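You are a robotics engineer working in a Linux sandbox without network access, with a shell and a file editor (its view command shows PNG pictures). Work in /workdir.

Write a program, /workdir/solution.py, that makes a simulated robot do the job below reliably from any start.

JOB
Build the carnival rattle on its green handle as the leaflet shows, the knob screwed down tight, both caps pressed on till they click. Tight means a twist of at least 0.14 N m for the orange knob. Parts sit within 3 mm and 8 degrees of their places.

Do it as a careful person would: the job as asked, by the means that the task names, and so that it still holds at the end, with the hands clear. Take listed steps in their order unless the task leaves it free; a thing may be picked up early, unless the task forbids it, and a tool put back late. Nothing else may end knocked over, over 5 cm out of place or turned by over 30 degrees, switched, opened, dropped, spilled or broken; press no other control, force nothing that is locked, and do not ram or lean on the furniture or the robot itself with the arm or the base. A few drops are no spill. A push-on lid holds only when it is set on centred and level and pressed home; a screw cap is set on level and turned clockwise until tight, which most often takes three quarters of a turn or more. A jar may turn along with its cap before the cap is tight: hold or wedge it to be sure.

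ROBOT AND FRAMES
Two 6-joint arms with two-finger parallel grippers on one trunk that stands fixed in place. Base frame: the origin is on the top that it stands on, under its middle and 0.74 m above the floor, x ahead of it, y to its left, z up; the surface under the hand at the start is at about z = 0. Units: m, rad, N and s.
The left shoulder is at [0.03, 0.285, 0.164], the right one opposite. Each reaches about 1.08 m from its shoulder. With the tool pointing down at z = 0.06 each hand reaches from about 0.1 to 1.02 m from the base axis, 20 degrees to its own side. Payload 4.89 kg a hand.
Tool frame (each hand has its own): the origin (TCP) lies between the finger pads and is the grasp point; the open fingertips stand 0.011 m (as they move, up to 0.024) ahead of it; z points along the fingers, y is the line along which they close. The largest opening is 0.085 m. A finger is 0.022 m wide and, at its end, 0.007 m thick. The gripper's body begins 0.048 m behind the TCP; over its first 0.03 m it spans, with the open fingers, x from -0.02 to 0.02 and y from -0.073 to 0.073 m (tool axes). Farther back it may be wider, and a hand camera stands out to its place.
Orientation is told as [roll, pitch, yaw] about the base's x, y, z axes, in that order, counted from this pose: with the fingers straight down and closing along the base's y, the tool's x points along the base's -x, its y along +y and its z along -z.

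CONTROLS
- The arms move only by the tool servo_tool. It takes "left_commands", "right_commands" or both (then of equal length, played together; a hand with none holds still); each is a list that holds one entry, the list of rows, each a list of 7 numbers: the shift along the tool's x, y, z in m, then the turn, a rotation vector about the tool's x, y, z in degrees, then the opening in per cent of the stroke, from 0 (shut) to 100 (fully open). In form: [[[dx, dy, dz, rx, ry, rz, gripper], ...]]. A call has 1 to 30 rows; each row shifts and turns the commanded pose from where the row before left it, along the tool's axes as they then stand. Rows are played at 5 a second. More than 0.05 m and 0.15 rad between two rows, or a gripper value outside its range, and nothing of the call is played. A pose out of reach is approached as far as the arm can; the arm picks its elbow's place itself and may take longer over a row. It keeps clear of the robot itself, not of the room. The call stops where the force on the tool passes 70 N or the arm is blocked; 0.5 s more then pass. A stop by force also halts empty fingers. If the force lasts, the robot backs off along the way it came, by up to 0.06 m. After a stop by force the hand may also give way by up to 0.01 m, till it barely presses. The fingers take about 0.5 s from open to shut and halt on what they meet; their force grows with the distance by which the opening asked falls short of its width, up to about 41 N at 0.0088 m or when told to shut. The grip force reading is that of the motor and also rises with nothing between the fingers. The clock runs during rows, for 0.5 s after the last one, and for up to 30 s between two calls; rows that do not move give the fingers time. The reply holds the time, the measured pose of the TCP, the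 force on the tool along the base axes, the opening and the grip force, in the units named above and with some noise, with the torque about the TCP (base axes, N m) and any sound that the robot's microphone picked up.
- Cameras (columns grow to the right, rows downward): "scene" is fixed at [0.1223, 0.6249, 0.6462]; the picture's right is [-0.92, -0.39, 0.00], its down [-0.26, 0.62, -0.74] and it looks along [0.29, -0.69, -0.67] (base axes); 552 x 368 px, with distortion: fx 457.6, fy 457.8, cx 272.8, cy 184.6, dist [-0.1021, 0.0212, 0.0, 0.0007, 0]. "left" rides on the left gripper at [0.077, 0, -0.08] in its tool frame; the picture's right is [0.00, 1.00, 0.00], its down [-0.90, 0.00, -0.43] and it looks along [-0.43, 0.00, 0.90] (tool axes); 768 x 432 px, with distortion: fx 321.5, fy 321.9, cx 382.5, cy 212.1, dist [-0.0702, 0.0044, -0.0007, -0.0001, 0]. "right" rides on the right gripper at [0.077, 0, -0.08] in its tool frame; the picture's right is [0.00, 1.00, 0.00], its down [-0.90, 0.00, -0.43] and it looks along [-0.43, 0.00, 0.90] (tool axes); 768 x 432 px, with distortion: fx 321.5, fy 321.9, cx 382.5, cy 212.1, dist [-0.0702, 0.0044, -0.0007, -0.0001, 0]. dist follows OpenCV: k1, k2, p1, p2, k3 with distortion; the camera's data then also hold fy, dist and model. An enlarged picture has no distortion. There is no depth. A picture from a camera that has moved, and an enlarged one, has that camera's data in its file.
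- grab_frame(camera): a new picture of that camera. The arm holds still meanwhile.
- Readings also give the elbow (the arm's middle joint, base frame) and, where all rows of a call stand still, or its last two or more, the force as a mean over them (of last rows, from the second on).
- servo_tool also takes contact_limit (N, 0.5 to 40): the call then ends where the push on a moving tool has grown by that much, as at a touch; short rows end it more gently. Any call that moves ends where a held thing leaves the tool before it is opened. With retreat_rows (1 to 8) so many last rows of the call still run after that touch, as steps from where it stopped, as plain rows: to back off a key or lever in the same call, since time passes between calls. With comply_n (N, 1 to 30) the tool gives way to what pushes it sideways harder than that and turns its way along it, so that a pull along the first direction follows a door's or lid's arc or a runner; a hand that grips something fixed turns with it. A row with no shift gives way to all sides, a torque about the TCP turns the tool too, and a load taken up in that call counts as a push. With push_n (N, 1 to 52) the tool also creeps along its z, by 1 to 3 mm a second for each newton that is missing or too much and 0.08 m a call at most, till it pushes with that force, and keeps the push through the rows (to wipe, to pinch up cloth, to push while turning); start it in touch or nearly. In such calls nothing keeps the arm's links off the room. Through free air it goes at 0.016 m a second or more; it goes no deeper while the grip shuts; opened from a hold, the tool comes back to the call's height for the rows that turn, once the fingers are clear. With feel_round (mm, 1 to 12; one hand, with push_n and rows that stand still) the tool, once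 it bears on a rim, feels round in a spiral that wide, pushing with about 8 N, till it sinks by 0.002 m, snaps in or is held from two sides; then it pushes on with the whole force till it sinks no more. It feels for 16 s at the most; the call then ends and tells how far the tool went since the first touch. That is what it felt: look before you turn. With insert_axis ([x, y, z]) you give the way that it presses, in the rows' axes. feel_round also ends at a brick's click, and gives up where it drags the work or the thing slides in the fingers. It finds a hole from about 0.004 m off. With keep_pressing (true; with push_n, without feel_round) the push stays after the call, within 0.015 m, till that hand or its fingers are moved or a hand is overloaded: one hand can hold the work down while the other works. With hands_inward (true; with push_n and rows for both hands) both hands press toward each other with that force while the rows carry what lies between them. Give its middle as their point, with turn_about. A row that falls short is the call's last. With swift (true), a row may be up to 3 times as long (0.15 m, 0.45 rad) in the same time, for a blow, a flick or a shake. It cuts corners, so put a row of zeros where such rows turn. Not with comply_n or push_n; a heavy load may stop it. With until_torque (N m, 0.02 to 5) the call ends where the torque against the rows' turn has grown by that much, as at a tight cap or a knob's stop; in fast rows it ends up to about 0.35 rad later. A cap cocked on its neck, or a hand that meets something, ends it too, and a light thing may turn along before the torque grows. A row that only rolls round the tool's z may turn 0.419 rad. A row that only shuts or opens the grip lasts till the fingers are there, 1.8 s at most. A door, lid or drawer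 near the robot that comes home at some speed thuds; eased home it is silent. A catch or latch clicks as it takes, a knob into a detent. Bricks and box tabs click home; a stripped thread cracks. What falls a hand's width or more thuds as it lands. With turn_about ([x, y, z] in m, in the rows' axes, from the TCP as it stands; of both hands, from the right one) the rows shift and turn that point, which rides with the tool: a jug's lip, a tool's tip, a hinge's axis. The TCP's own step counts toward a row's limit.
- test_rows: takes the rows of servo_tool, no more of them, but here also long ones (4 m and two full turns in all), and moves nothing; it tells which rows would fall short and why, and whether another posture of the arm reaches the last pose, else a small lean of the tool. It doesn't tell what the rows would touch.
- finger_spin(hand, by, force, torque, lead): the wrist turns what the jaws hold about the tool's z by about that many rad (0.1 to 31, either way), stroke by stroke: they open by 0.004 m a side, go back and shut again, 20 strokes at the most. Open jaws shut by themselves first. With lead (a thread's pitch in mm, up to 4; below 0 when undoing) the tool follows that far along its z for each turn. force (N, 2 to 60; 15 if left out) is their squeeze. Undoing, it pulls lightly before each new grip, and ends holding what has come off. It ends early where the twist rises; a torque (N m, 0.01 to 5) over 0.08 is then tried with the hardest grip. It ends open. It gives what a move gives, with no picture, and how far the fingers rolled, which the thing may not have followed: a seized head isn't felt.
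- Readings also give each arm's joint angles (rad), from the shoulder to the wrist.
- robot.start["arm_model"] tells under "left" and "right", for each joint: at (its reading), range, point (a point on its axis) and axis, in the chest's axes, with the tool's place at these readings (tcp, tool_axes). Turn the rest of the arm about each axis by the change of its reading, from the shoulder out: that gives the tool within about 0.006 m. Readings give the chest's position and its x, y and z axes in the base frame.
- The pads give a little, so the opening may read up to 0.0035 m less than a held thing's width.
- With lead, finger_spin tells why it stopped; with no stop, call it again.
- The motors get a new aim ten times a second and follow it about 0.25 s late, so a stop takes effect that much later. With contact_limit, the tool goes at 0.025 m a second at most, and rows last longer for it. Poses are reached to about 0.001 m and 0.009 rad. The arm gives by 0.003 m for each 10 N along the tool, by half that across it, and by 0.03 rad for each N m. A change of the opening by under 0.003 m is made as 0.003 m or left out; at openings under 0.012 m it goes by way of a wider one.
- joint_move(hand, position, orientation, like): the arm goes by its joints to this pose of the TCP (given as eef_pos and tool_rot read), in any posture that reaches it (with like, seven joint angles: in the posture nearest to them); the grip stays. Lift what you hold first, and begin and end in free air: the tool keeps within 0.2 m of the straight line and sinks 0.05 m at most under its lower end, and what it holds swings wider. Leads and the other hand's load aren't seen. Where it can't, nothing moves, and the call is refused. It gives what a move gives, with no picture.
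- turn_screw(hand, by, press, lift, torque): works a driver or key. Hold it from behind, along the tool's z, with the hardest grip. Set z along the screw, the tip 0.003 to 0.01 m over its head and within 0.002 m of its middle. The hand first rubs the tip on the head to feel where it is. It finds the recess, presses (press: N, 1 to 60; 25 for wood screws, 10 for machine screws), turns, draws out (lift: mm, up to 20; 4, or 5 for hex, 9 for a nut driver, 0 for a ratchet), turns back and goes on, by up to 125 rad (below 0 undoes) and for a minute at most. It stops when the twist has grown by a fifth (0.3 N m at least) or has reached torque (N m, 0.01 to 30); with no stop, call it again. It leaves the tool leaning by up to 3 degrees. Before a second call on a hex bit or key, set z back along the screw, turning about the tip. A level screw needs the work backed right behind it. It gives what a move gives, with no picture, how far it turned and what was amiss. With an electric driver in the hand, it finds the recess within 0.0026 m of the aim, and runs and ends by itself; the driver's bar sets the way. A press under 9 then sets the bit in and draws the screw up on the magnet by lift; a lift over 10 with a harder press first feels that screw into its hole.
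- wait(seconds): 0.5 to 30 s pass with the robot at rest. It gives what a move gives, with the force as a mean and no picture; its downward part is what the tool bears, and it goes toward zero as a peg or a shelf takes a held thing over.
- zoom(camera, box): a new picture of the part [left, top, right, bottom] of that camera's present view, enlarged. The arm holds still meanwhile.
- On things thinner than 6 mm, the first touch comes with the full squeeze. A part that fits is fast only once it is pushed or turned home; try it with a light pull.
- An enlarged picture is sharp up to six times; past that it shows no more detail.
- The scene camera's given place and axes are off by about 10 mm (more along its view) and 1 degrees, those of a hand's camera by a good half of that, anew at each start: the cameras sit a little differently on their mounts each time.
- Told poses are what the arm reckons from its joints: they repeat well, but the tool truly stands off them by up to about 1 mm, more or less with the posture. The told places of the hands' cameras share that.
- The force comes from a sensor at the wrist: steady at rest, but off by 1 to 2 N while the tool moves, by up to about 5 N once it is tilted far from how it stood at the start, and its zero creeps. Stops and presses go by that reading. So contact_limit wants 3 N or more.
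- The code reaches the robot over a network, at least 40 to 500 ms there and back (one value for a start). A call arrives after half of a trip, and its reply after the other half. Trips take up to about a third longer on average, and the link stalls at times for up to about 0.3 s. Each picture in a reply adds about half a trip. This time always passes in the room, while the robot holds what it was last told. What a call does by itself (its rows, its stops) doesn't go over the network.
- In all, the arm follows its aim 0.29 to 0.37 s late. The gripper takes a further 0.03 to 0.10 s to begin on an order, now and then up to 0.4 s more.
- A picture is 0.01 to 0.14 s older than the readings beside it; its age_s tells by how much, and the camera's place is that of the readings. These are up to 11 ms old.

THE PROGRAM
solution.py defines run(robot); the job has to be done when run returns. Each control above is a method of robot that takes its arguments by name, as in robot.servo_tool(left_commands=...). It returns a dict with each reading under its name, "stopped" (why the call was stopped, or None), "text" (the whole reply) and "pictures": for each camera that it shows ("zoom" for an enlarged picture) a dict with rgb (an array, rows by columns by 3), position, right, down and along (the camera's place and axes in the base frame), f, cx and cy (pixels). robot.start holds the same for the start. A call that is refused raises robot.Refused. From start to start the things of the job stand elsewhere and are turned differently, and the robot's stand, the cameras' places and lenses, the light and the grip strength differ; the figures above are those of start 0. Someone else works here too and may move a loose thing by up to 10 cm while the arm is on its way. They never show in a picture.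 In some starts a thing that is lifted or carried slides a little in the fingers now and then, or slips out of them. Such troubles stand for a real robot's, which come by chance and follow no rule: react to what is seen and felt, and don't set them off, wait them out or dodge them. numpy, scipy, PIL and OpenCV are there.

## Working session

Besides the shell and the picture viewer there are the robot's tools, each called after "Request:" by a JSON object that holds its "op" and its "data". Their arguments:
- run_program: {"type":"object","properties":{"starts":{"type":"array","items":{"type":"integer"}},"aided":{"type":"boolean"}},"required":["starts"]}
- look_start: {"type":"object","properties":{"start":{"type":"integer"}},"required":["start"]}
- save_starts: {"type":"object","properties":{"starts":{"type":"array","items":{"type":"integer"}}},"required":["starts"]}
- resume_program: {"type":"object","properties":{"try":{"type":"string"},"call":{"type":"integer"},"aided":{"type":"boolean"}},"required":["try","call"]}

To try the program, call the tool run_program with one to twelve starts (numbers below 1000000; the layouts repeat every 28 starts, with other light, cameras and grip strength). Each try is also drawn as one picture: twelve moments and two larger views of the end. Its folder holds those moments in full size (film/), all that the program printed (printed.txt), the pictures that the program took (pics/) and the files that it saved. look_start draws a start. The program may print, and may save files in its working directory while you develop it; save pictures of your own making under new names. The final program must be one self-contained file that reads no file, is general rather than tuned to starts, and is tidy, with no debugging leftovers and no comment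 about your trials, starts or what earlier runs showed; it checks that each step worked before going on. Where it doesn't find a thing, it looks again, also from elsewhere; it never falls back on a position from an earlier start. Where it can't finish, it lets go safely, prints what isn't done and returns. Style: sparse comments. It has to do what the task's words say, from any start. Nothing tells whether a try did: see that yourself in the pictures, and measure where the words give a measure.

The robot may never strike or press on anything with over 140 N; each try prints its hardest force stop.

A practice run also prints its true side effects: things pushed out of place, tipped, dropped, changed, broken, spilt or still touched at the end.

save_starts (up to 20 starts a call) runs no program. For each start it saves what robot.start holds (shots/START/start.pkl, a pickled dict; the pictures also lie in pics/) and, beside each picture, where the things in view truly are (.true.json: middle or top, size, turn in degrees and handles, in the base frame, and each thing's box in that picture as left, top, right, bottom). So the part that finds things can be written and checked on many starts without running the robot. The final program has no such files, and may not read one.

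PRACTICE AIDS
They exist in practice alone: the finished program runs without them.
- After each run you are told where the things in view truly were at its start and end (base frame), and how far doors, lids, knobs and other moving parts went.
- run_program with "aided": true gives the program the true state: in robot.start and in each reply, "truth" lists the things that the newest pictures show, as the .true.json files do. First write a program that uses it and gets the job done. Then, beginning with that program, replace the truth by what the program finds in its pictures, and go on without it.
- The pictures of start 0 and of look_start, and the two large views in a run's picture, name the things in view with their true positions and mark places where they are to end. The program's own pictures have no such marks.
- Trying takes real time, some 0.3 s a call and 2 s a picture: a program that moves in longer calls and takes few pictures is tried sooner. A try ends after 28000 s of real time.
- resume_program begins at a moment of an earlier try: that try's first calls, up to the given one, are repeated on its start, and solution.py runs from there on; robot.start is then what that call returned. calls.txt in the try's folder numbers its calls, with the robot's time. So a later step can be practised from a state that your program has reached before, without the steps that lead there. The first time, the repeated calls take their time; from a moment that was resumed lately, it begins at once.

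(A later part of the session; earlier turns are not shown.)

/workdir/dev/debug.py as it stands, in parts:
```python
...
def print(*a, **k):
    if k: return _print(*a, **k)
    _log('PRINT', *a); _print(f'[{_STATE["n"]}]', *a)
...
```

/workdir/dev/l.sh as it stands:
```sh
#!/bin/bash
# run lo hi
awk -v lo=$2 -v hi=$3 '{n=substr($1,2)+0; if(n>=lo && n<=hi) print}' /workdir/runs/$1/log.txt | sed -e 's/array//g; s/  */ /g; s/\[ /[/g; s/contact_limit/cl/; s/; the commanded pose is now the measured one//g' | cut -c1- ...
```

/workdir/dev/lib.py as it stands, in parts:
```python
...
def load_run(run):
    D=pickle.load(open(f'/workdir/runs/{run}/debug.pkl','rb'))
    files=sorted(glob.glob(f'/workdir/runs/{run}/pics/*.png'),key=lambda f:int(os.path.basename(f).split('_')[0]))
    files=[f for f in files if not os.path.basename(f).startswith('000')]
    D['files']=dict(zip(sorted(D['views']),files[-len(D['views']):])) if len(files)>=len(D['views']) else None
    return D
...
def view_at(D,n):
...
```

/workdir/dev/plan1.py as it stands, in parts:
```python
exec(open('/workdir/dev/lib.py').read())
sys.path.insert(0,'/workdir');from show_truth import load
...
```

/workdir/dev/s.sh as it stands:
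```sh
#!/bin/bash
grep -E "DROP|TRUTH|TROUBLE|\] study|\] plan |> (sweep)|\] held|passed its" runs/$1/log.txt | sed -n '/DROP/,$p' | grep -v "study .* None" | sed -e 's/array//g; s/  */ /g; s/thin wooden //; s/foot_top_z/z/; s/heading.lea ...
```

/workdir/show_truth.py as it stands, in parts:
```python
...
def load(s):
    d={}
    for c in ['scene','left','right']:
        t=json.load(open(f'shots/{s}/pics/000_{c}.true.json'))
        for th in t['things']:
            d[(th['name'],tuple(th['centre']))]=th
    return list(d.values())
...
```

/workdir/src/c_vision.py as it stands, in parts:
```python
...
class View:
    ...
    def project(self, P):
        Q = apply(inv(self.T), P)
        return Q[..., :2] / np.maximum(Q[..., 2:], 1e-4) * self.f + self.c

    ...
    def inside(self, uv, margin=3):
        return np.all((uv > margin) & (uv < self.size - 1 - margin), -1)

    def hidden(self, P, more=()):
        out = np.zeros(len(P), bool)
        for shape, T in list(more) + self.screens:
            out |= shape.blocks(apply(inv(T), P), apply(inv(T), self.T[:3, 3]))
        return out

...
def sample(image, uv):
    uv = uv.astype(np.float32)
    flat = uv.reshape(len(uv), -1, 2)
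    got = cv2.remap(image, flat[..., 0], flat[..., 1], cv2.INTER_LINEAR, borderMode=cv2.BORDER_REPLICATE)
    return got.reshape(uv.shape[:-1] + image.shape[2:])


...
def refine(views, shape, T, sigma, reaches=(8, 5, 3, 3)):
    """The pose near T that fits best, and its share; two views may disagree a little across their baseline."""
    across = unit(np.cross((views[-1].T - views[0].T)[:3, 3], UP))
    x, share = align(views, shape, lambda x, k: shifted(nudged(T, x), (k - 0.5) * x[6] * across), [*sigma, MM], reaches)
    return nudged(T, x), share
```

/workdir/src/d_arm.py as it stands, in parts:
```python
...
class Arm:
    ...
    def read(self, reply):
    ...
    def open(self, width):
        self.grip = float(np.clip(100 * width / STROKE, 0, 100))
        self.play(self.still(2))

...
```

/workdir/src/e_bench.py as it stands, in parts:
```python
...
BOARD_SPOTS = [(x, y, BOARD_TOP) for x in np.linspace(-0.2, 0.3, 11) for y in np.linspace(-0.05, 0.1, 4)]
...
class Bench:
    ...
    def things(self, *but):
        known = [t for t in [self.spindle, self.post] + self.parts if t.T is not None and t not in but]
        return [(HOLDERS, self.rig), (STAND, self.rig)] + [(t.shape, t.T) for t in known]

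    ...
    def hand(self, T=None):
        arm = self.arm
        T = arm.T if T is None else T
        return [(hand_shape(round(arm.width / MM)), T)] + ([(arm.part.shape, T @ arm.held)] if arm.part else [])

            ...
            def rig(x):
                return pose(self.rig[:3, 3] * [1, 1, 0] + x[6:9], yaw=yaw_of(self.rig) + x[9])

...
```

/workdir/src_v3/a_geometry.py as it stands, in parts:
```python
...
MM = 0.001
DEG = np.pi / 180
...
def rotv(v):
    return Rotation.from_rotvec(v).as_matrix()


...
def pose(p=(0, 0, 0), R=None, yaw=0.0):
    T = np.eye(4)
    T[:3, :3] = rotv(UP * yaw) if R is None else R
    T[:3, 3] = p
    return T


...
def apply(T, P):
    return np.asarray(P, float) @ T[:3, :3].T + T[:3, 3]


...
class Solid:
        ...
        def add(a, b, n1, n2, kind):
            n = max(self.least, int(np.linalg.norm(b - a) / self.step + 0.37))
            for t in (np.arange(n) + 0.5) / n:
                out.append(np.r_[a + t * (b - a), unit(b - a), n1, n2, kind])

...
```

View /tmp/m.png

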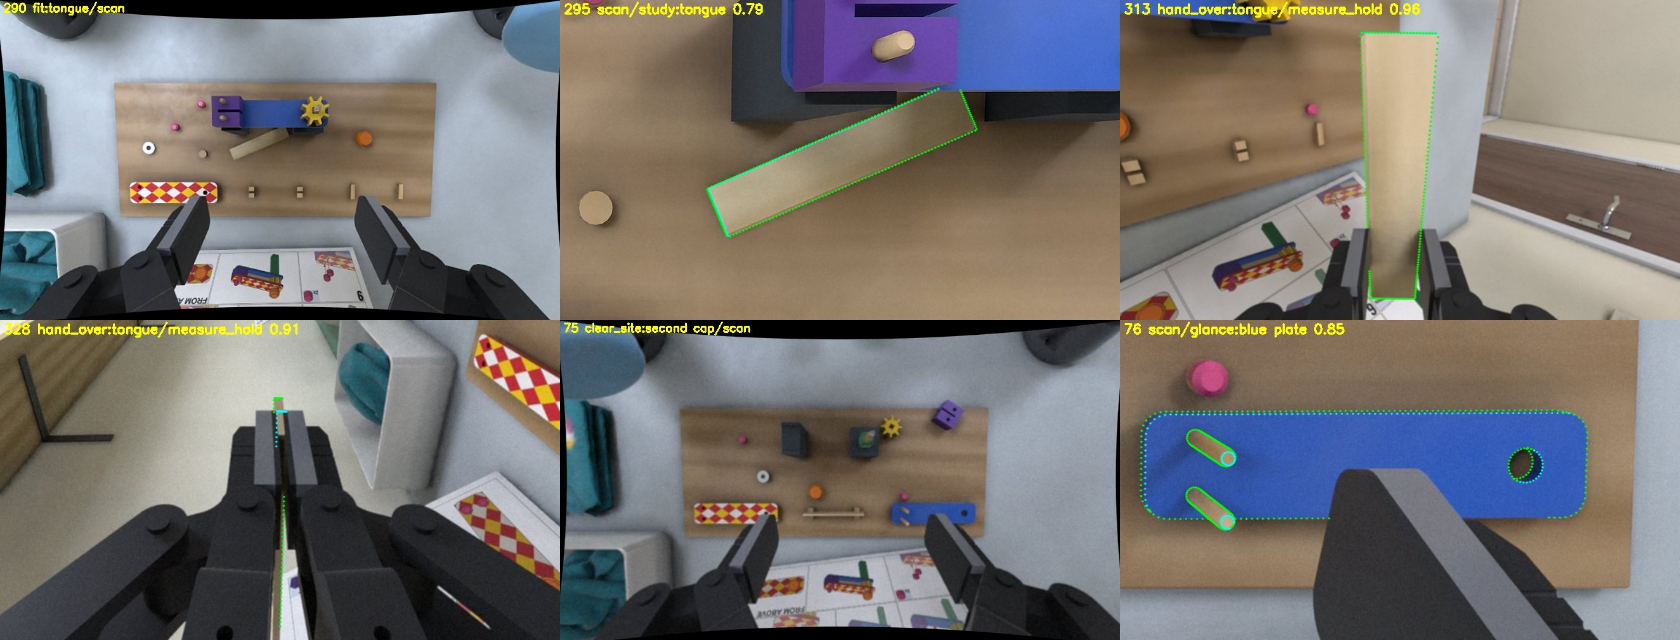

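```bash
cd /workdir && dev/l.sh 027_start14 427 438 210 | sed -e 's/ M \[[^]]*\]//'; dev/l.sh 027_start14 528 531 250 | sed -e 's/ M \[[^]]*\]//'; echo; dev/s.sh 027_start11 110 | grep -v "pink cap" | head -40
```

```text
[427 832s] servo r 9 p [393.3 -385.2 323.8] r [45.7 0.4 1.2] F [-0.7 -2.6 2.3] w 0.0207 
[428 839s] servo r 30 {'cl': 8} p [381.2 -240.2 296.3] r [68.1 -0.2 1.5] F [-1.4 -1.8 2.7] w 0.0207 
[429 846s] servo r 30 {'cl': 8} p [367.9 -94.6 268.7] r [90.6 -0.7 1.6] F [-0.7 -2.7 3.1] w 0.0207 
[430 847s] servo r 2 {'cl': 8} p [368.3 -90.4 268.4] r [91.4 -0.6 1.6] F [-1.1 -2.4 2.3] w 0.0207 
[431 850s] servo r 10 {'cl': 6} p [366.6 -45.8 269.3] r [91.3 -0.6 1.6] F [-1.5 -1.9 2.7] w 0.0207 
[432 852s] servo r 10 {'cl': 6} p [366.2 -34.2 269.3] r [91. -0.8 2.3] F [-1. -1.4 2.8] w 0.0207 
[432 852s] TROUBLE the fingers met something beside the tongue
[433 853s] servo r 5 p [366.2 -34.3 269.2] r [91. -0.8 2.3] F [-1.4 -1.3 2.7] w 0.0207 
[434 854s] servo r 4 p [366.6 -36.4 269.5] r [91.2 -0.8 2.1] F [-1.2 -1.4 1.9] w 0.0207 
[435 855s] servo r 19 p [366.9 -38.2 270.3] r [91. -0.5 1.8] F [-2. -0.9 2. ] w 0.0207 
[436 855s] test_rows right hand would fall short: row 1, 2, 3 (row 1: the arm can't take that pose from this posture; short by 0.034 m and 0.785 rad; another posture of the arm reac
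[437 855s] test_rows right hand would fall short: row 1, 2, 3 (row 1: the arm can't take that pose from this posture; short by 0.131 m and 0.785 rad; another posture of the arm reac
[438 855s] test_rows right hand would fall short: row 2, 3 (row 2: joint 4 at its end (1 is at the shoulder); short by 0.055 m and 0.593 rad; another posture of the arm reaches the 
[438 855s] TROUBLE the right arm could not get there
[438 855s] PRINT Trying again: the right arm could not get there
[438 855s] > fit:tongue
[438 855s] >> scan
[528 944s] servo r 19 p [375.6 -22.7 235.3] r [33.5 7.5 0.8] F [-3. 13.7 6. ] w 0.0857 
[529 944s] test_rows right hand would fall short: row 1, 2 (row 1: joint 4 at its end (1 is at the shoulder); short by 0.1 m and 0.593 rad; another posture of the arm reaches the la
[530 944s] test_rows right hand would fall short: row 1, 2 (row 1: joint 4 at its end (1 is at the shoulder); short by 0.276 m and 0.593 rad; another posture of the arm reaches the 
[531 944s] test_rows right hand would fall short: row 1, 2 (row 1: joint 4 at its end (1 is at the shoulder); short by 0.137 m and 0.593 rad; another posture of the arm reaches the 
[531 944s] TROUBLE the right arm could not get there
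[531 944s] PRINT Trying again: the right arm could not get there
[531 944s] > finish

[162 318s] DROP tongue [ 57.8 0.76 215.91]
[163 320s] TROUBLE the tongue slipped out of the fingers
[165 323s] TRUTH tongue [ 74.52 13.14 129.81] {'yaw': -88.0, 'tilt': 23, 'z': [0.102, 0.158]}
[229 473s] study tongue (([ 64.21, -10.44, 107.56]), ([76.8, -7.4, 4.3]), 77)
[232 492s] >> sweep:tongue
[233 493s] TROUBLE there is no way to take the tongue
[235 498s] TRUTH tongue [ 74.52 13.14 129.81] {'yaw': -88.0, 'tilt': 23, 'z': [0.102, 0.158]}
[288 621s] study tongue (([ 81.87, 7.22, 116. ]), ([-22.6, 101.3, 135.1]), 75)
[294 642s] >> sweep:tongue
[307 682s] TRUTH tongue [ 74.52 13.14 129.81] {'yaw': -89.0, 'tilt': 26, 'z': [0.101, 0.158]}
[361 800s] TROUBLE the tongue was not found
[365 812s] TRUTH tongue [ 74.52 13.14 129.81] {'yaw': -89.0, 'tilt': 26, 'z': [0.101, 0.158]}
[410 901s] study tongue (([ 72.72, 18.88, 102.77]), ([ 0.8, -19.4, 0.3]), 19)
[413 924s] >> sweep:tongue
[426 968s] TRUTH tongue [ 74.52 13.14 129.81] {'yaw': -89.0, 'tilt': 26, 'z': [0.101, 0.158]}
[479 1079s] TROUBLE the tongue was not found
[481 1087s] TRUTH tongue [ 74.52 13.14 129.81] {'yaw': -89.0, 'tilt': 26, 'z': [0.101, 0.158]}
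[513 1141s] study tongue (([ 75.94, 11.28, 130.05]), ([ 9.9, -17.9, 2.3]), 20)
[514 1141s] plan right cost 0.98  [(92, 20), (90, 0)] tilt 0 bite 16.0 open 10
[529 1170s] held [-6.62 0.06 12.97] axis [-4.99 0.46]
[530 1172s] DROP tongue [ 76.4 -0.46 169.41]
[531 1174s] TROUBLE the tongue slipped out of the fingers
[534 1179s] TRUTH tongue [40.54 32.19 21.81] {'yaw': -90.0, 'tilt': 0, 'z': [0.011, 0.034]}
[544 1185s] study tongue (([40.55, 31.91, 22.16]), ([ 0.2, 0.3, 179.6]), 0)
[547 1205s] >> sweep:tongue
[560 1247s] TRUTH tongue [75.55 36.14 12.81] {'yaw': -91.0, 'tilt': 90, 'z': [0.011, 0.014]}
[565 1251s] study tongue (([76.33, 35.86, 12.51]), ([ 0.6, 127. , 127. ]), 90)
[573 1270s] plan right cost 0.39  [(151, 0), (45, 0)] tilt 0 bite 11.0 open 10
[588 1307s] held [-0.57 -0.06 18.16] axis [0.26 0.01]
[602 1336s] >> sweep:tongue
[616 1374s] TRUTH tongue [75.55 36.14 12.81] {'yaw': -91.0, 'tilt': 90, 'z': [0.011, 0.014]}
[621 1378s] study tongue (([75.78, 36.08, 12.66]), ([ 0.4, 126.9, 127. ]), 90)
[626 1388s] >> sweep:tongue
[639 1425s] TRUTH tongue [75.55 36.14 12.81] {'yaw': -91.0, 'tilt': 90, 'z': [0.011, 0.014]}
[644 1430s] study tongue (([75.74, 36.11, 13.43]), ([ 1.3, 134.9, 118.9]), 83)
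[649 1446s] >> sweep:tongue
[664 1485s] TRUTH tongue [194.54 28.98 12.81] {'yaw': -96.0, 'tilt': 90, 'z': [0.011, 0.014]}
[669 1490s] study tongue (([194.21, 29.47, 15.77]), ([96.3, -4.9, -4.6]), 84)
[672 1501s] plan right cost 3.63  [(85, 16), (0, 45)] tilt 45 bite 1.5 open 10
[681 1525s] TROUBLE the fingers did not get the tongue
```

```bash
cd /workdir && dev/s.sh 027_start12 110 | grep -v "pink cap" | head -24; dev/l.sh 027_start14 66 74 150 | sed -e 's/ M \[[^]]*\]//'
```

```text
[128 239s] DROP tongue [ 87.02 -33.94 214.52]
[129 241s] TROUBLE the tongue slipped out of the fingers
[131 244s] TRUTH tongue [ 79.91 -26.94 66.42] {'yaw': 0.0, 'tilt': 90, 'z': [0.011, 0.123]}
[149 278s] study tongue (([ 47.09, -30.43, 96.58]), ([ -0.2, -100.9, -149. ]), 68)
[154 297s] >> sweep:tongue
[172 341s] TRUTH tongue [-37.09 -21.08 63.42] {'yaw': -81.0, 'tilt': 90, 'z': [0.011, 0.117]}
[181 362s] study tongue (([-79.8 , -58.98, 12.59]), ([ 0.2, -127.2, -127.4]), 90)
[184 374s] plan left cost 4.27  [(-90, 0), (0, 45)] tilt 45 bite 1.5 open 10
[188 388s] TROUBLE the tongue is no longer where it was
[193 397s] TRUTH tongue [-37.09 -21.08 63.42] {'yaw': -81.0, 'tilt': 90, 'z': [0.011, 0.117]}
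[207 423s] study tongue (([-102.41, -59.41, 12.69]), ([ 0.4, 127.1, 127.4]), 90)
[210 435s] plan left cost 3.15  [(-90, 0), (0, 45)] tilt 45 bite 1.5 open 10
[214 449s] TROUBLE the tongue is no longer where it was
[221 460s] TRUTH tongue [-37.09 -21.08 63.42] {'yaw': -81.0, 'tilt': 90, 'z': [0.011, 0.117]}
[231 473s] study tongue (([ 44.61, -19.14, 87.4 ]), ([-6.6, -0.4, -0. ]), 7)
[236 503s] >> sweep:tongue
[249 546s] TRUTH tongue [-37.09 -21.08 63.42] {'yaw': -81.0, 'tilt': 90, 'z': [0.011, 0.117]}
[262 579s] study tongue (([ 42.52, -19.06, 87.19]), ([ -0.1, 6.9, 179.7]), 4)
[267 609s] >> sweep:tongue
[280 652s] TRUTH tongue [-37.09 -21.08 63.42] {'yaw': -81.0, 'tilt': 90, 'z': [0.011, 0.117]}
[285 663s] study tongue (([ 42.99, -8.84, 100.81]), ([ 0. , 106.2, 145.2]), 72)
[290 682s] >> sweep:tongue
[304 738s] TRUTH tongue [-37.09 -21.08 63.42] {'yaw': -81.0, 'tilt': 90, 'z': [0.011, 0.117]}
[309 748s] study tongue (([ 41.85, -17.56, 88.64]), ([ 2.6, -0.1, -0.1]), 3)
[66 137s] fit 66 grasp:second cap/glance:second cap 0.94 151 (([-7.74, 45.62, 17.3 ]), ([-0.03, 0.06, 89.97]))
[66 137s] glance second cap (([-7.74, 45.62, 17.3 ]), ([-0. , 0.1, 90. ]), 0)
[67 139s] servo l 4 p [343. 43.5 64.1] r [0. -14.1 179.9] F [0.2 0.2 0.7] w 0.0231 
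[68 142s] servo l 10 {'cl': 6} p [336.7 43.6 38.8] r [0. -14.1 179.9] F [-0.2 -0.3 0.7] w 0.0231 
[69 143s] servo l 2 p [336.8 43.6 39.1] r [0. -14.1 179.9] F [-0.4 -0.1 0.9] w 0.0133 
[70 145s] servo l 5 p [341.8 43.5 58.5] r [0. -14.1 180. ] F [-0.2 0.2 0.3] w 0.0133 
[71 147s] servo l 4 p [353.4 43.7 107.2] r [0. -14.1 180. ] F [-0.1 -0.1 0.8] w 0.0133 
[72 148s] servo l 4 p [352.8 44.1 212.3] r [0. -14.2 180. ] F [0. -0.1 0.6] w 0.0133 
[73 152s] servo l 20 p [335.8 109.9 213.7] r [1.2 -7.8 -103.7] F [0.3 0.4 0.5] w 0.0 stopped in row 13 (left hand): the held thin
[73 152s] TROUBLE the second cap slipped out of the fingers
[73 152s] PRINT Trying again: the second cap slipped out of the fingers
[73 152s] > clear_site:second cap
[73 152s] >> scan
[74 156s] servo l 15 p [371.2 -0. 308.4] r [0.1 22. 0.1] F [0.1 1. 0.8] w 0.0847 
```

```bash
cd /workdir && grep -B4 "TROUBLE.*slipped" runs/0{19,20,22,23,24}_*/log.txt | grep -E "held thing|TROUBLE" | sed -e 's/runs.//; s/.log.txt//; s/array//g; s/  */ /g; s/ r \[.*\] w / w /; s/: the held thing.*//' | cut -c1-130; dev/l.sh 027_start10 173 176 150 | sed -e 's/ M \[[^]]*\]//';  dev/l.sh 027_start14 178 182 150 | sed -e 's/ M \[[^]]*\]//'; grep -h "fit .*study:tongue" runs/027_start1[12]/log.txt | awk '{print $6}' | awk 'NR%2' | tr '\n' ' ' | cut -c1-900
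```

```text
022_start15-[127 243s] servo r 4 p [368.6 -82.8 115.1] w 0.0 stopped in row 4 (right hand)
022_start15:[127 243s] TROUBLE the tongue slipped out of the fingers
022_start17-[147 283s] servo l 4 p [417.9 -7.7 116. ] w 0.0 stopped in row 4 (left hand)
022_start17:[147 283s] TROUBLE the tongue slipped out of the fingers
023_start2:[245 538s] TROUBLE the first cap slipped out of the fingers
023_start2:[389 816s] TROUBLE the second cap slipped out of the fingers
023_start23:[130 230s] TROUBLE the block slipped out of the fingers
023_start23:[180 309s] TROUBLE the tongue slipped out of the fingers
023_start24:[159 225s] TROUBLE the cog slipped out of the fingers
023_start24:[239 365s] TROUBLE the block slipped out of the fingers
023_start24:[318 506s] TROUBLE the checked plate slipped out of the fingers
023_start24:[394 640s] TROUBLE the knob slipped out of the fingers
023_start25:[109 213s] TROUBLE the cog slipped out of the fingers
023_start25:[244 500s] TROUBLE the washer slipped out of the fingers
023_start25:[293 586s] TROUBLE the knob slipped out of the fingers
023_start26-[142 244s] servo r 4 p [368.6 -57.4 115.3] w 0.0 stopped in row 4 (right hand)
023_start26:[142 244s] TROUBLE the tongue slipped out of the fingers
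023_start27:[98 204s] TROUBLE the cog slipped out of the fingers
023_start27:[198 394s] TROUBLE the tongue slipped out of the fingers
024_start23-[160 285s] servo l 6 p [418.5 93. 66. ] w 0.0 stopped in row 6 (left hand)
024_start23:[160 285s] TROUBLE the tongue slipped out of the fingers
024_start23-[179 311s] servo l 5 p [417.8 92.1 65.9] w 0.0 stopped in row 5 (left hand)
024_start23:[179 311s] TROUBLE the tongue slipped out of the fingers
[173 312s] servo l 4 p [415.8 -6.8 71.2] r [-0.1 -0.1 -89.5] F [-0.4 0.4 0.1] w 0.0127 
[174 315s] servo l 10 {'cl': 6} p [416.2 -7. 45.4] r [0. 0.4 -90. ] F [-0.6 0.3 0.4] w 0.0127 
[175 316s] servo l 2 p [417.1 -6.9 45.8] r [0.1 0.3 -90. ] F [1.8 0.6 0.5] w 0.0029 
[176 318s] servo l 5 p [415.9 -6.7 65.5] r [0. 0.4 -90. ] F [-0.5 0.3 -0.6] w 0.0 stopped in row 5 (left hand): the held thing l
[176 318s] TROUBLE the tongue slipped out of the fingers
[176 318s] PRINT Trying again: the tongue slipped out of the fingers
[178 339s] servo l 10 {'cl': 6} p [418.9 -6.3 71.4] r [-0.2 0. -89.9] F [-0.6 -0.2 0.3] w 0.0129 
[178 339s] >>> glance:tongue
[179 339s] fit 179 grasp:tongue/glance:tongue 0.88 300 (([55.18, 130.24, 26.15]), ([-0.01, -0.11, -0.08]))
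[179 339s] glance tongue (([55.18, 130.24, 26.15]), ([-0. , -0.1, -0.1]), 0)
[180 342s] servo l 10 {'cl': 6} p [418.7 -6.6 45.4] r [-0.2 0. -89.9] F [-1.2 -0.4 0.7] w 0.0129 
[181 344s] servo l 2 p [418.6 -6.6 45.4] r [-0.2 0. -89.9] F [-1.3 -0.1 0.8] w 0.0027 
[182 345s] servo l 5 p [418.7 -6.4 65.2] r [-0.2 0. -89.9] F [-1. -0.1 -0.6] w 0.0 stopped in row 5 (left hand): the held thing l
[182 345s] TROUBLE the tongue slipped out of the fingers
[182 345s] PRINT Trying again: the tongue slipped out of the fingers
0.66 0.62 0.66 0.75 0.7 0.58 0.28 1.0 0.3 0.95 1.0 0.51 0.64 0.54 0.53 0.46 0.61 0.24 0.58 1.0 0.91 0.45 0.52 0.43 0.91 0.55 0.49 0.59 0.64 0.43 0.82 0.37 0.99 0.4 0.59 0.36 0.71 0.45 0.47 1.0 0.28 0.89 0.27 0.52 0.36 0.49 0.39 0.54 0.27 0.42 0.26 0.62 0.96 0.81 0.74 0.73 0.78 0.76 0.8 0.71 0.83 0.85 0.39 0.44 0.63 0.35 0.53 0.64 0.98 0.75 0.36 0.89 0.74 0.81 0.78 0.67 1.0 0.65 0.64 0.51 1.0 0.36 0.61 0.4 0.63 0.37 0.46 0.39 1.0 0.49 0.31 0.7 0.57 0.61 1.0 1.0 0.86 0.34 1.0 0.26 0.43 0.44 1.0 0.82 0.83 0.41 0.72 0.7 0.87 0.45 0.71 0.63 0.44 0.95 0.7 0.65 0.49 1.0 0.76 0.56 0.62 1.0 0.85 0.56 0.67 0.35 0.98 0.48 0.48 0.67 0.29 0.34 0.5 0.18 0.14 0.62 0.44 0.34 0.42 0.46 0.33 0.3 0.5 0.41 0.1 0.73 0.4 0.41 0.47 0.64 0.49 0.94 0.88 0.62 0.4 0.34 0.44 0.41 0.54 0.34 0.49 0.15 0.47 0.69 0.47 0.54 0.75 0.3 0.44 0.77 0.33 0.92 0.61 0.58 1.0 0.42 0.86 0.67 0.41 0.55 0.73 0.48 0.83 0.74 
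```

```bash
cd /workdir && cat > dev/t6.py <<'EOF'
exec(open('/workdir/dev/lib.py').read())
import re
num=r'-?\d+\.?\d*'
for run in sorted(glob.glob('/workdir/runs/02[567]_*')):
    name=os.path.basename(run);L=open(run+'/log.txt').read().split('\n');truth=None;D=None;seen=set()
    for l in L:
        if 'TRUTH thin' in l: truth=np.array(re.findall(num,l.split('tongue')[1])[:3],float)
        if 'DROP' in l: truth=None
        if '] study tongue ((' in l and truth is not None:
            n=int(l[1:].split()[0]);v=np.array(re.findall(num,l.split('tongue')[1]),float)
            if abs(v[2]-113)<1.5 and abs(v[0]-70)<3: continue
            D=D or load_run(name)
            if n not in D['views'] or n-2 not in D['views'] or D['files'] is None: continue
            err=np.linalg.norm(v[:3]-truth);key=(tuple(truth),err<8)
            if err<8 and key in seen: continue
            seen.add(key)
            w=max(k for k in D['views'] if k<n and 'zoom' not in D['files'][k]);J,W=view_at(D,w)
            uv=W.project(apply(J.rig,BOARD_SPOTS));ref=np.median(sample(W.hsv,uv[W.inside(uv),None])[:,0],0)
            T=J.rig@pose(v[:3]*MM,rotv(v[3:6]*DEG));out=[];views=[]
            for k in (n-2,n):
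                J,V=view_at(D,k);p=J.tongue;V.screens=J.hand()+J.things(p);views.append(V)
                P=apply(T,[(x,0,z) for x in np.linspace(-.052,.052,20) for z in (-.007,0,.007)]);u=V.project(P);ok=V.inside(u)&~V.hidden(P)
                if not ok.any(): out.append('hid');continue
                d=sample(V.hsv,u[ok,None])[:,0]-ref
                out.append(f'n{ok.sum()} h{np.median(d[:,0]):.0f} s{np.median(d[:,1]):.2f} f{np.mean((d[:,0]>2.5)&(d[:,0]<14)&(abs(d[:,1]+.02)<.16)):.2f}')
            sh=refine(views,p.shape,T,[1e-4]*6,(3,))[1]
            print('TRUE ' if err<8 else 'false',name[2:].replace('start',''),n,int(v[6]),int(v[2]),f'{sh:.2f}',' | '.join(out),flush=True)
EOF
timeout 550 python3 dev/t6.py 2>&1 | sort | awk '/^TRUE/ || (++k%2)'
```

```text
(no output)
```

```bash
cd /workdir && grep -m2 -E "TRUTH" runs/027_start10/log.txt; grep -m2 "\] study tongue" runs/027_start10/log.txt; ls runs/027_start10/pics | wc -l; python3 -c "
import pickle;D=pickle.load(open('runs/027_start10/debug.pkl','rb'));print(len(D['views']))"; ls runs/027_start10/pics | tail -3
```

```text
[161 297s] TRUTH thin wooden tongue [ 53.39 128.52  25.77] {'yaw': -90.0, 'tilt': 7, 'foot_top_z': [0.015, 0.038]}
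[181 326s] TRUTH thin wooden tongue [ 53.39 127.52  25.77] {'yaw': -90.0, 'tilt': 7, 'foot_top_z': [0.015, 0.038]}
[216 366s] study tongue (array([84.7 , 40.2 , 12.63]), array([88.5, 18.9, 18.7]), 90)
[295 528s] study tongue (array([83.58, 40.56, 12.63]), array([88.7, 18.6, 18.8]), 90)
496
245
998_zoom.png
999_zoom.json
999_zoom.png
```

```bash
cd /workdir && sed -i "s/'\] study tongue (('/'] study tongue (arr'/" dev/t6.py && timeout 570 python3 dev/t6.py 2>&1 | sort | awk '/^TRUE/ || (++k%2)'
```

```text
TRUE  5_0 240 83 7 0.77 n60 h11 s-0.06 f0.97 | n60 h12 s-0.05 f0.93
TRUE  5_0 280 90 12 0.73 n60 h7 s-0.04 f1.00 | n60 h7 s-0.03 f1.00
TRUE  5_0 308 90 12 0.70 n60 h6 s-0.02 f1.00 | n60 h6 s-0.01 f1.00
TRUE  5_0 358 90 12 0.68 n60 h6 s-0.03 f1.00 | n60 h6 s-0.04 f1.00
TRUE  5_0 436 90 12 0.67 n60 h6 s-0.03 f1.00 | n60 h6 s-0.04 f1.00
TRUE  5_0 516 90 12 0.98 n60 h7 s-0.05 f1.00 | n60 h7 s-0.06 f1.00
TRUE  5_0 541 90 12 0.93 n60 h6 s-0.04 f1.00 | n60 h6 s-0.05 f1.00
TRUE  5_0 565 90 12 0.86 n60 h6 s-0.08 f1.00 | n60 h6 s-0.06 f1.00
TRUE  5_0 589 90 12 0.80 n60 h6 s-0.06 f1.00 | n60 h6 s-0.04 f1.00
TRUE  5_4 167 1 118 0.72 n51 h3 s-0.06 f0.47 | n51 h4 s-0.06 f0.57
TRUE  5_4 198 2 115 0.89 n52 h4 s-0.06 f0.60 | n60 h6 s-0.07 f0.98
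TRUE  5_7 164 90 12 0.60 n60 h5 s-0.06 f1.00 | n60 h5 s-0.06 f1.00
TRUE  5_7 185 90 12 0.79 n60 h6 s-0.05 f1.00 | n60 h6 s-0.06 f1.00
TRUE  5_7 226 90 12 0.72 n60 h5 s-0.04 f1.00 | n60 h6 s-0.03 f1.00
TRUE  5_7 269 90 12 0.71 n60 h5 s-0.09 f1.00 | n60 h5 s-0.04 f1.00
TRUE  5_7 322 90 12 0.86 n60 h5 s-0.06 f1.00 | n60 h5 s-0.04 f1.00
TRUE  5_7 346 90 12 0.84 n60 h5 s-0.07 f1.00 | n60 h6 s-0.05 f1.00
TRUE  5_7 493 3 118 0.82 n60 h5 s-0.05 f1.00 | n60 h5 s-0.07 f1.00
TRUE  5_7 510 6 127 0.65 n60 h5 s-0.06 f0.52 | n60 h2 s-0.01 f0.38
TRUE  5_8 172 1 111 0.91 n60 h5 s-0.07 f0.97 | n51 h4 s-0.07 f0.59
TRUE  6_11 190 90 12 0.70 n60 h5 s-0.02 f1.00 | n60 h5 s-0.02 f1.00
TRUE  6_11 270 90 12 0.78 n60 h5 s-0.02 f1.00 | n60 h5 s-0.02 f1.00
TRUE  6_11 292 90 12 0.83 n60 h5 s-0.02 f1.00 | n60 h5 s-0.02 f1.00
TRUE  6_11 318 90 12 0.75 n60 h5 s-0.05 f1.00 | n60 h6 s-0.06 f1.00
TRUE  6_11 346 84 15 0.83 n60 h5 s-0.07 f1.00 | n60 h6 s-0.06 f1.00
TRUE  6_11 375 90 12 0.80 n60 h6 s-0.03 f1.00 | n60 h6 s-0.04 f1.00
TRUE  6_11 404 90 12 0.76 n60 h5 s-0.07 f1.00 | n60 h5 s-0.06 f1.00
TRUE  6_11 493 90 12 0.75 n60 h6 s-0.04 f1.00 | n60 h6 s-0.05 f1.00
TRUE  6_11 546 90 12 0.81 n60 h6 s-0.04 f1.00 | n60 h6 s-0.05 f1.00
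TRUE  6_11 568 90 12 0.64 n60 h4 s-0.07 f1.00 | n60 h5 s-0.06 f1.00
TRUE  6_11 594 90 12 0.80 n60 h5 s-0.07 f1.00 | n60 h6 s-0.04 f1.00
TRUE  6_11 616 90 12 0.76 n60 h5 s-0.07 f1.00 | n60 h5 s-0.06 f1.00
TRUE  6_11 642 90 12 0.81 n60 h5 s-0.06 f1.00 | n60 h5 s-0.05 f1.00
TRUE  6_11 664 90 12 0.67 n60 h5 s-0.06 f1.00 | n60 h5 s-0.07 f1.00
TRUE  6_11 696 90 12 0.59 n60 h6 s-0.05 f1.00 | n60 h6 s-0.06 f1.00
TRUE  6_11 718 90 12 0.82 n60 h5 s-0.06 f1.00 | n60 h5 s-0.06 f1.00
TRUE  6_11 744 90 12 0.69 n60 h5 s-0.07 f1.00 | n60 h6 s-0.06 f1.00
TRUE  6_11 766 90 12 0.69 n60 h5 s-0.07 f1.00 | n60 h5 s-0.05 f1.00
TRUE  6_11 788 90 12 0.76 n60 h5 s-0.10 f1.00 | n60 h6 s-0.06 f1.00
TRUE  6_11 813 90 12 0.68 n60 h5 s-0.08 f1.00 | n60 h6 s-0.07 f1.00
TRUE  6_11 841 90 12 0.78 n60 h5 s-0.07 f1.00 | n60 h5 s-0.08 f1.00
TRUE  6_11 867 90 12 0.60 n60 h6 s-0.06 f1.00 | n60 h6 s-0.06 f1.00
TRUE  6_11 889 90 12 0.83 n60 h5 s-0.06 f1.00 | n60 h5 s-0.08 f1.00
TRUE  6_11 915 90 12 0.79 n60 h6 s-0.07 f1.00 | n60 h6 s-0.06 f1.00
TRUE  6_11 937 90 12 0.67 n60 h5 s-0.06 f1.00 | n60 h5 s-0.07 f1.00
TRUE  6_11 963 90 12 0.79 n60 h6 s-0.06 f1.00 | n60 h6 s-0.06 f1.00
TRUE  6_12 161 90 12 0.86 n60 h5 s-0.06 f0.98 | n60 h5 s-0.05 f1.00
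TRUE  6_12 213 90 12 0.60 n60 h6 s-0.07 f1.00 | n60 h6 s-0.06 f1.00
TRUE  6_12 238 90 12 0.73 n60 h6 s-0.07 f1.00 | n60 h7 s-0.08 f1.00
TRUE  6_12 263 90 12 0.80 n60 h6 s-0.07 f1.00 | n60 h6 s-0.06 f1.00
TRUE  6_12 304 90 12 0.85 n60 h6 s-0.02 f1.00 | n60 h6 s-0.06 f1.00
TRUE  6_12 331 90 12 0.86 n60 h5 s-0.06 f1.00 | n60 h6 s-0.04 f1.00
TRUE  6_12 440 90 12 0.93 n60 h6 s-0.04 f1.00 | n60 h6 s-0.05 f0.98
TRUE  6_13 335 0 22 0.88 n60 h10 s-0.12 f1.00 | n60 h5 s-0.05 f1.00
TRUE  6_13 361 90 1 0.81 n60 h8 s-0.09 f1.00 | n60 h8 s-0.09 f1.00
TRUE  6_13 390 90 1 0.83 n60 h8 s-0.08 f1.00 | n60 h8 s-0.08 f1.00
TRUE  6_13 418 90 1 0.97 n60 h8 s-0.09 f1.00 | n60 h8 s-0.09 f1.00
TRUE  6_14 186 90 12 0.71 n60 h7 s0.01 f1.00 | n60 h7 s0.00 f1.00
TRUE  6_14 266 90 12 0.78 n60 h7 s-0.05 f1.00 | n60 h7 s-0.04 f1.00
TRUE  6_14 318 88 13 0.81 n60 h7 s-0.05 f1.00 | n60 h7 s-0.04 f1.00
TRUE  6_14 345 90 12 0.70 n60 h8 s-0.05 f1.00 | n60 h7 s-0.06 f1.00
TRUE  6_14 375 90 12 0.66 n60 h6 s-0.04 f1.00 | n60 h7 s-0.04 f1.00
TRUE  6_14 434 90 12 0.75 n60 h6 s-0.05 f1.00 | n60 h7 s-0.04 f1.00
TRUE  6_14 464 90 12 0.84 n60 h8 s-0.06 f1.00 | n60 h7 s-0.08 f1.00
TRUE  6_14 524 90 12 0.82 n60 h7 s-0.06 f1.00 | n60 h7 s-0.09 f1.00
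TRUE  6_14 546 83 13 0.80 n59 h6 s-0.07 f0.97 | n58 h6 s-0.05 f1.00
TRUE  6_14 600 90 12 0.68 n59 h6 s-0.07 f1.00 | n59 h7 s-0.06 f1.00
TRUE  6_14 630 90 12 0.71 n59 h5 s-0.09 f0.97 | n59 h6 s-0.08 f1.00
TRUE  6_9 227 22 21 0.94 n60 h8 s-0.05 f1.00 | n60 h8 s-0.04 f1.00
TRUE  6_9 272 90 12 0.85 n60 h7 s-0.09 f1.00 | n60 h7 s-0.10 f1.00
TRUE  6_9 332 90 12 0.77 n60 h8 s-0.05 f1.00 | n60 h7 s-0.05 f1.00
TRUE  6_9 364 90 12 0.79 n60 h7 s-0.10 f1.00 | n60 h7 s-0.12 f1.00
TRUE  6_9 394 90 12 0.74 n60 h8 s-0.09 f1.00 | n60 h8 s-0.11 f1.00
TRUE  6_9 430 90 12 0.88 n60 h7 s-0.05 f1.00 | n60 h7 s-0.03 f1.00
TRUE  6_9 460 90 12 0.97 n60 h8 s-0.07 f0.98 | n60 h8 s-0.07 f1.00
TRUE  6_9 488 0 22 0.90 n60 h8 s-0.06 f1.00 | n60 h5 s0.05 f0.88
TRUE  6_9 512 90 12 0.76 n59 h7 s-0.06 f1.00 | n59 h8 s-0.07 f1.00
TRUE  6_9 543 90 12 0.69 n58 h8 s-0.08 f1.00 | n59 h10 s-0.07 f1.00
TRUE  6_9 627 90 12 0.77 n58 h9 s-0.08 f1.00 | n56 h9 s-0.09 f1.00
TRUE  7_10 1004 90 12 0.72 n60 h5 s-0.08 f1.00 | n60 h6 s-0.07 f1.00
TRUE  7_10 216 90 12 0.77 n60 h7 s0.01 f1.00 | n60 h7 s0.00 f1.00
TRUE  7_10 804 90 12 0.76 n60 h7 s-0.03 f1.00 | n60 h7 s-0.02 f1.00
TRUE  7_10 900 90 12 0.83 n60 h7 s-0.06 f1.00 | n60 h8 s-0.04 f0.98
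TRUE  7_10 942 90 12 0.88 n60 h6 s-0.07 f1.00 | n60 h6 s-0.08 f1.00
TRUE  7_11 513 20 130 0.62 n60 h6 s0.02 f1.00 | n60 h191 s-0.08 f0.33
TRUE  7_11 544 0 22 0.86 n60 h5 s0.05 f0.98 | n60 h6 s-0.02 f1.00
TRUE  7_11 565 90 12 0.67 n60 h6 s0.01 f1.00 | n60 h6 s0.01 f1.00
TRUE  7_11 669 84 15 0.77 n60 h5 s-0.10 f0.98 | n60 h5 s-0.10 f1.00
TRUE  7_11 696 90 12 0.70 n60 h5 s-0.07 f1.00 | n60 h5 s-0.06 f1.00
TRUE  7_11 724 84 15 0.80 n60 h5 s-0.10 f1.00 | n60 h5 s-0.09 f1.00
TRUE  7_11 751 90 12 0.62 n60 h5 s-0.09 f0.98 | n60 h5 s-0.07 f1.00
TRUE  7_11 792 90 12 0.70 n60 h5 s-0.07 f1.00 | n60 h5 s-0.07 f1.00
TRUE  7_13 226 90 12 0.69 n60 h6 s-0.03 f1.00 | n60 h6 s-0.02 f1.00
TRUE  7_13 296 90 12 0.82 n60 h8 s-0.07 f1.00 | n60 h8 s-0.07 f1.00
TRUE  7_13 316 90 12 0.56 n60 h5 s-0.07 f1.00 | n60 h6 s-0.05 f1.00
TRUE  7_13 357 90 12 0.69 n60 h5 s-0.05 f1.00 | n60 h5 s-0.07 f1.00
TRUE  7_14 219 90 131 0.47 n60 h7 s-0.01 f1.00 | n60 h7 s-0.03 f0.98
TRUE  7_14 253 84 125 0.63 n60 h6 s-0.05 f1.00 | n60 h6 s-0.06 f1.00
TRUE  7_14 295 90 12 0.82 n59 h6 s-0.09 f1.00 | n60 h6 s-0.07 f1.00
TRUE  7_9 171 0 22 0.85 n60 h5 s-0.01 f1.00 | n36 h3 s0.06 f0.56
TRUE  7_9 213 90 12 0.95 n54 h7 s-0.02 f1.00 | n54 h8 s-0.03 f1.00
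TRUE  7_9 277 0 22 0.82 n60 h3 s-0.01 f0.57 | n60 h5 s0.02 f1.00
TRUE  7_9 330 81 24 0.91 n60 h7 s-0.04 f1.00 | n60 h8 s-0.05 f1.00
TRUE  7_9 411 88 23 0.72 n60 h9 s-0.08 f1.00 | n60 h9 s-0.07 f1.00
TRUE  7_9 481 82 23 0.88 n60 h9 s-0.07 f1.00 | n60 h8 s-0.07 f1.00
false 5_7 444 88 96 0.63 hid | hid
false 5_7 557 3 116 0.90 n60 h5 s-0.05 f1.00 | n60 h5 s-0.06 f1.00
false 5_7 608 5 117 0.91 n60 h5 s-0.01 f1.00 | n60 h5 s-0.03 f1.00
false 6_10 1402 82 18 0.70 n2 h88 s-0.07 f0.00 | n2 h88 s-0.02 f0.00
false 6_10 190 74 100 0.39 n15 h192 s0.34 f0.00 | n20 h193 s0.32 f0.00
false 6_10 691 90 12 0.91 hid | n20 h7 s0.09 f0.00
false 6_10 937 90 12 0.48 n60 h-3 s-0.06 f0.00 | n60 h0 s0.05 f0.02
false 7_11 229 77 107 0.63 n48 h195 s0.20 f0.00 | n42 h196 s0.07 f0.00
false 7_11 410 19 102 0.62 n18 h193 s0.17 f0.00 | n17 h-2 s0.05 f0.00
false 7_12 1274 90 12 0.67 hid | hid
false 7_12 1335 0 22 0.51 n20 h7 s0.04 f0.00 | n20 h4 s0.02 f0.05
false 7_12 1386 6 85 0.66 hid | n60 h1 s0.03 f0.02
false 7_12 1449 3 88 0.73 hid | n60 h183 s0.00 f0.02
false 7_12 181 90 12 0.21 n60 h-1 s-0.06 f0.00 | n60 h-1 s-0.03 f0.00
false 7_12 231 7 87 0.76 hid | n60 h3 s-0.11 f0.07
false 7_12 285 72 100 0.63 n14 h193 s0.06 f0.00 | n15 h191 s0.27 f0.00
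false 7_12 366 5 86 0.67 n60 h122 s-0.02 f0.00 | hid
false 7_12 479 14 84 0.61 n55 h1 s0.02 f0.00 | n18 h-1 s0.04 f0.00
false 7_12 705 0 22 0.33 n60 h-4 s0.27 f0.00 | n20 h-2 s0.11 f0.00
false 7_12 759 0 22 0.23 n40 h0 s0.16 f0.00 | n20 h0 s0.06 f0.00
false 7_12 807 5 83 0.66 hid | n60 h126 s0.02 f0.02
false 7_12 923 76 21 0.85 n1 h-9 s0.17 f0.00 | n2 h-17 s0.20 f0.00
false 7_12 978 0 22 0.19 n60 h-3 s0.26 f0.00 | n60 h-6 s0.07 f0.00
```

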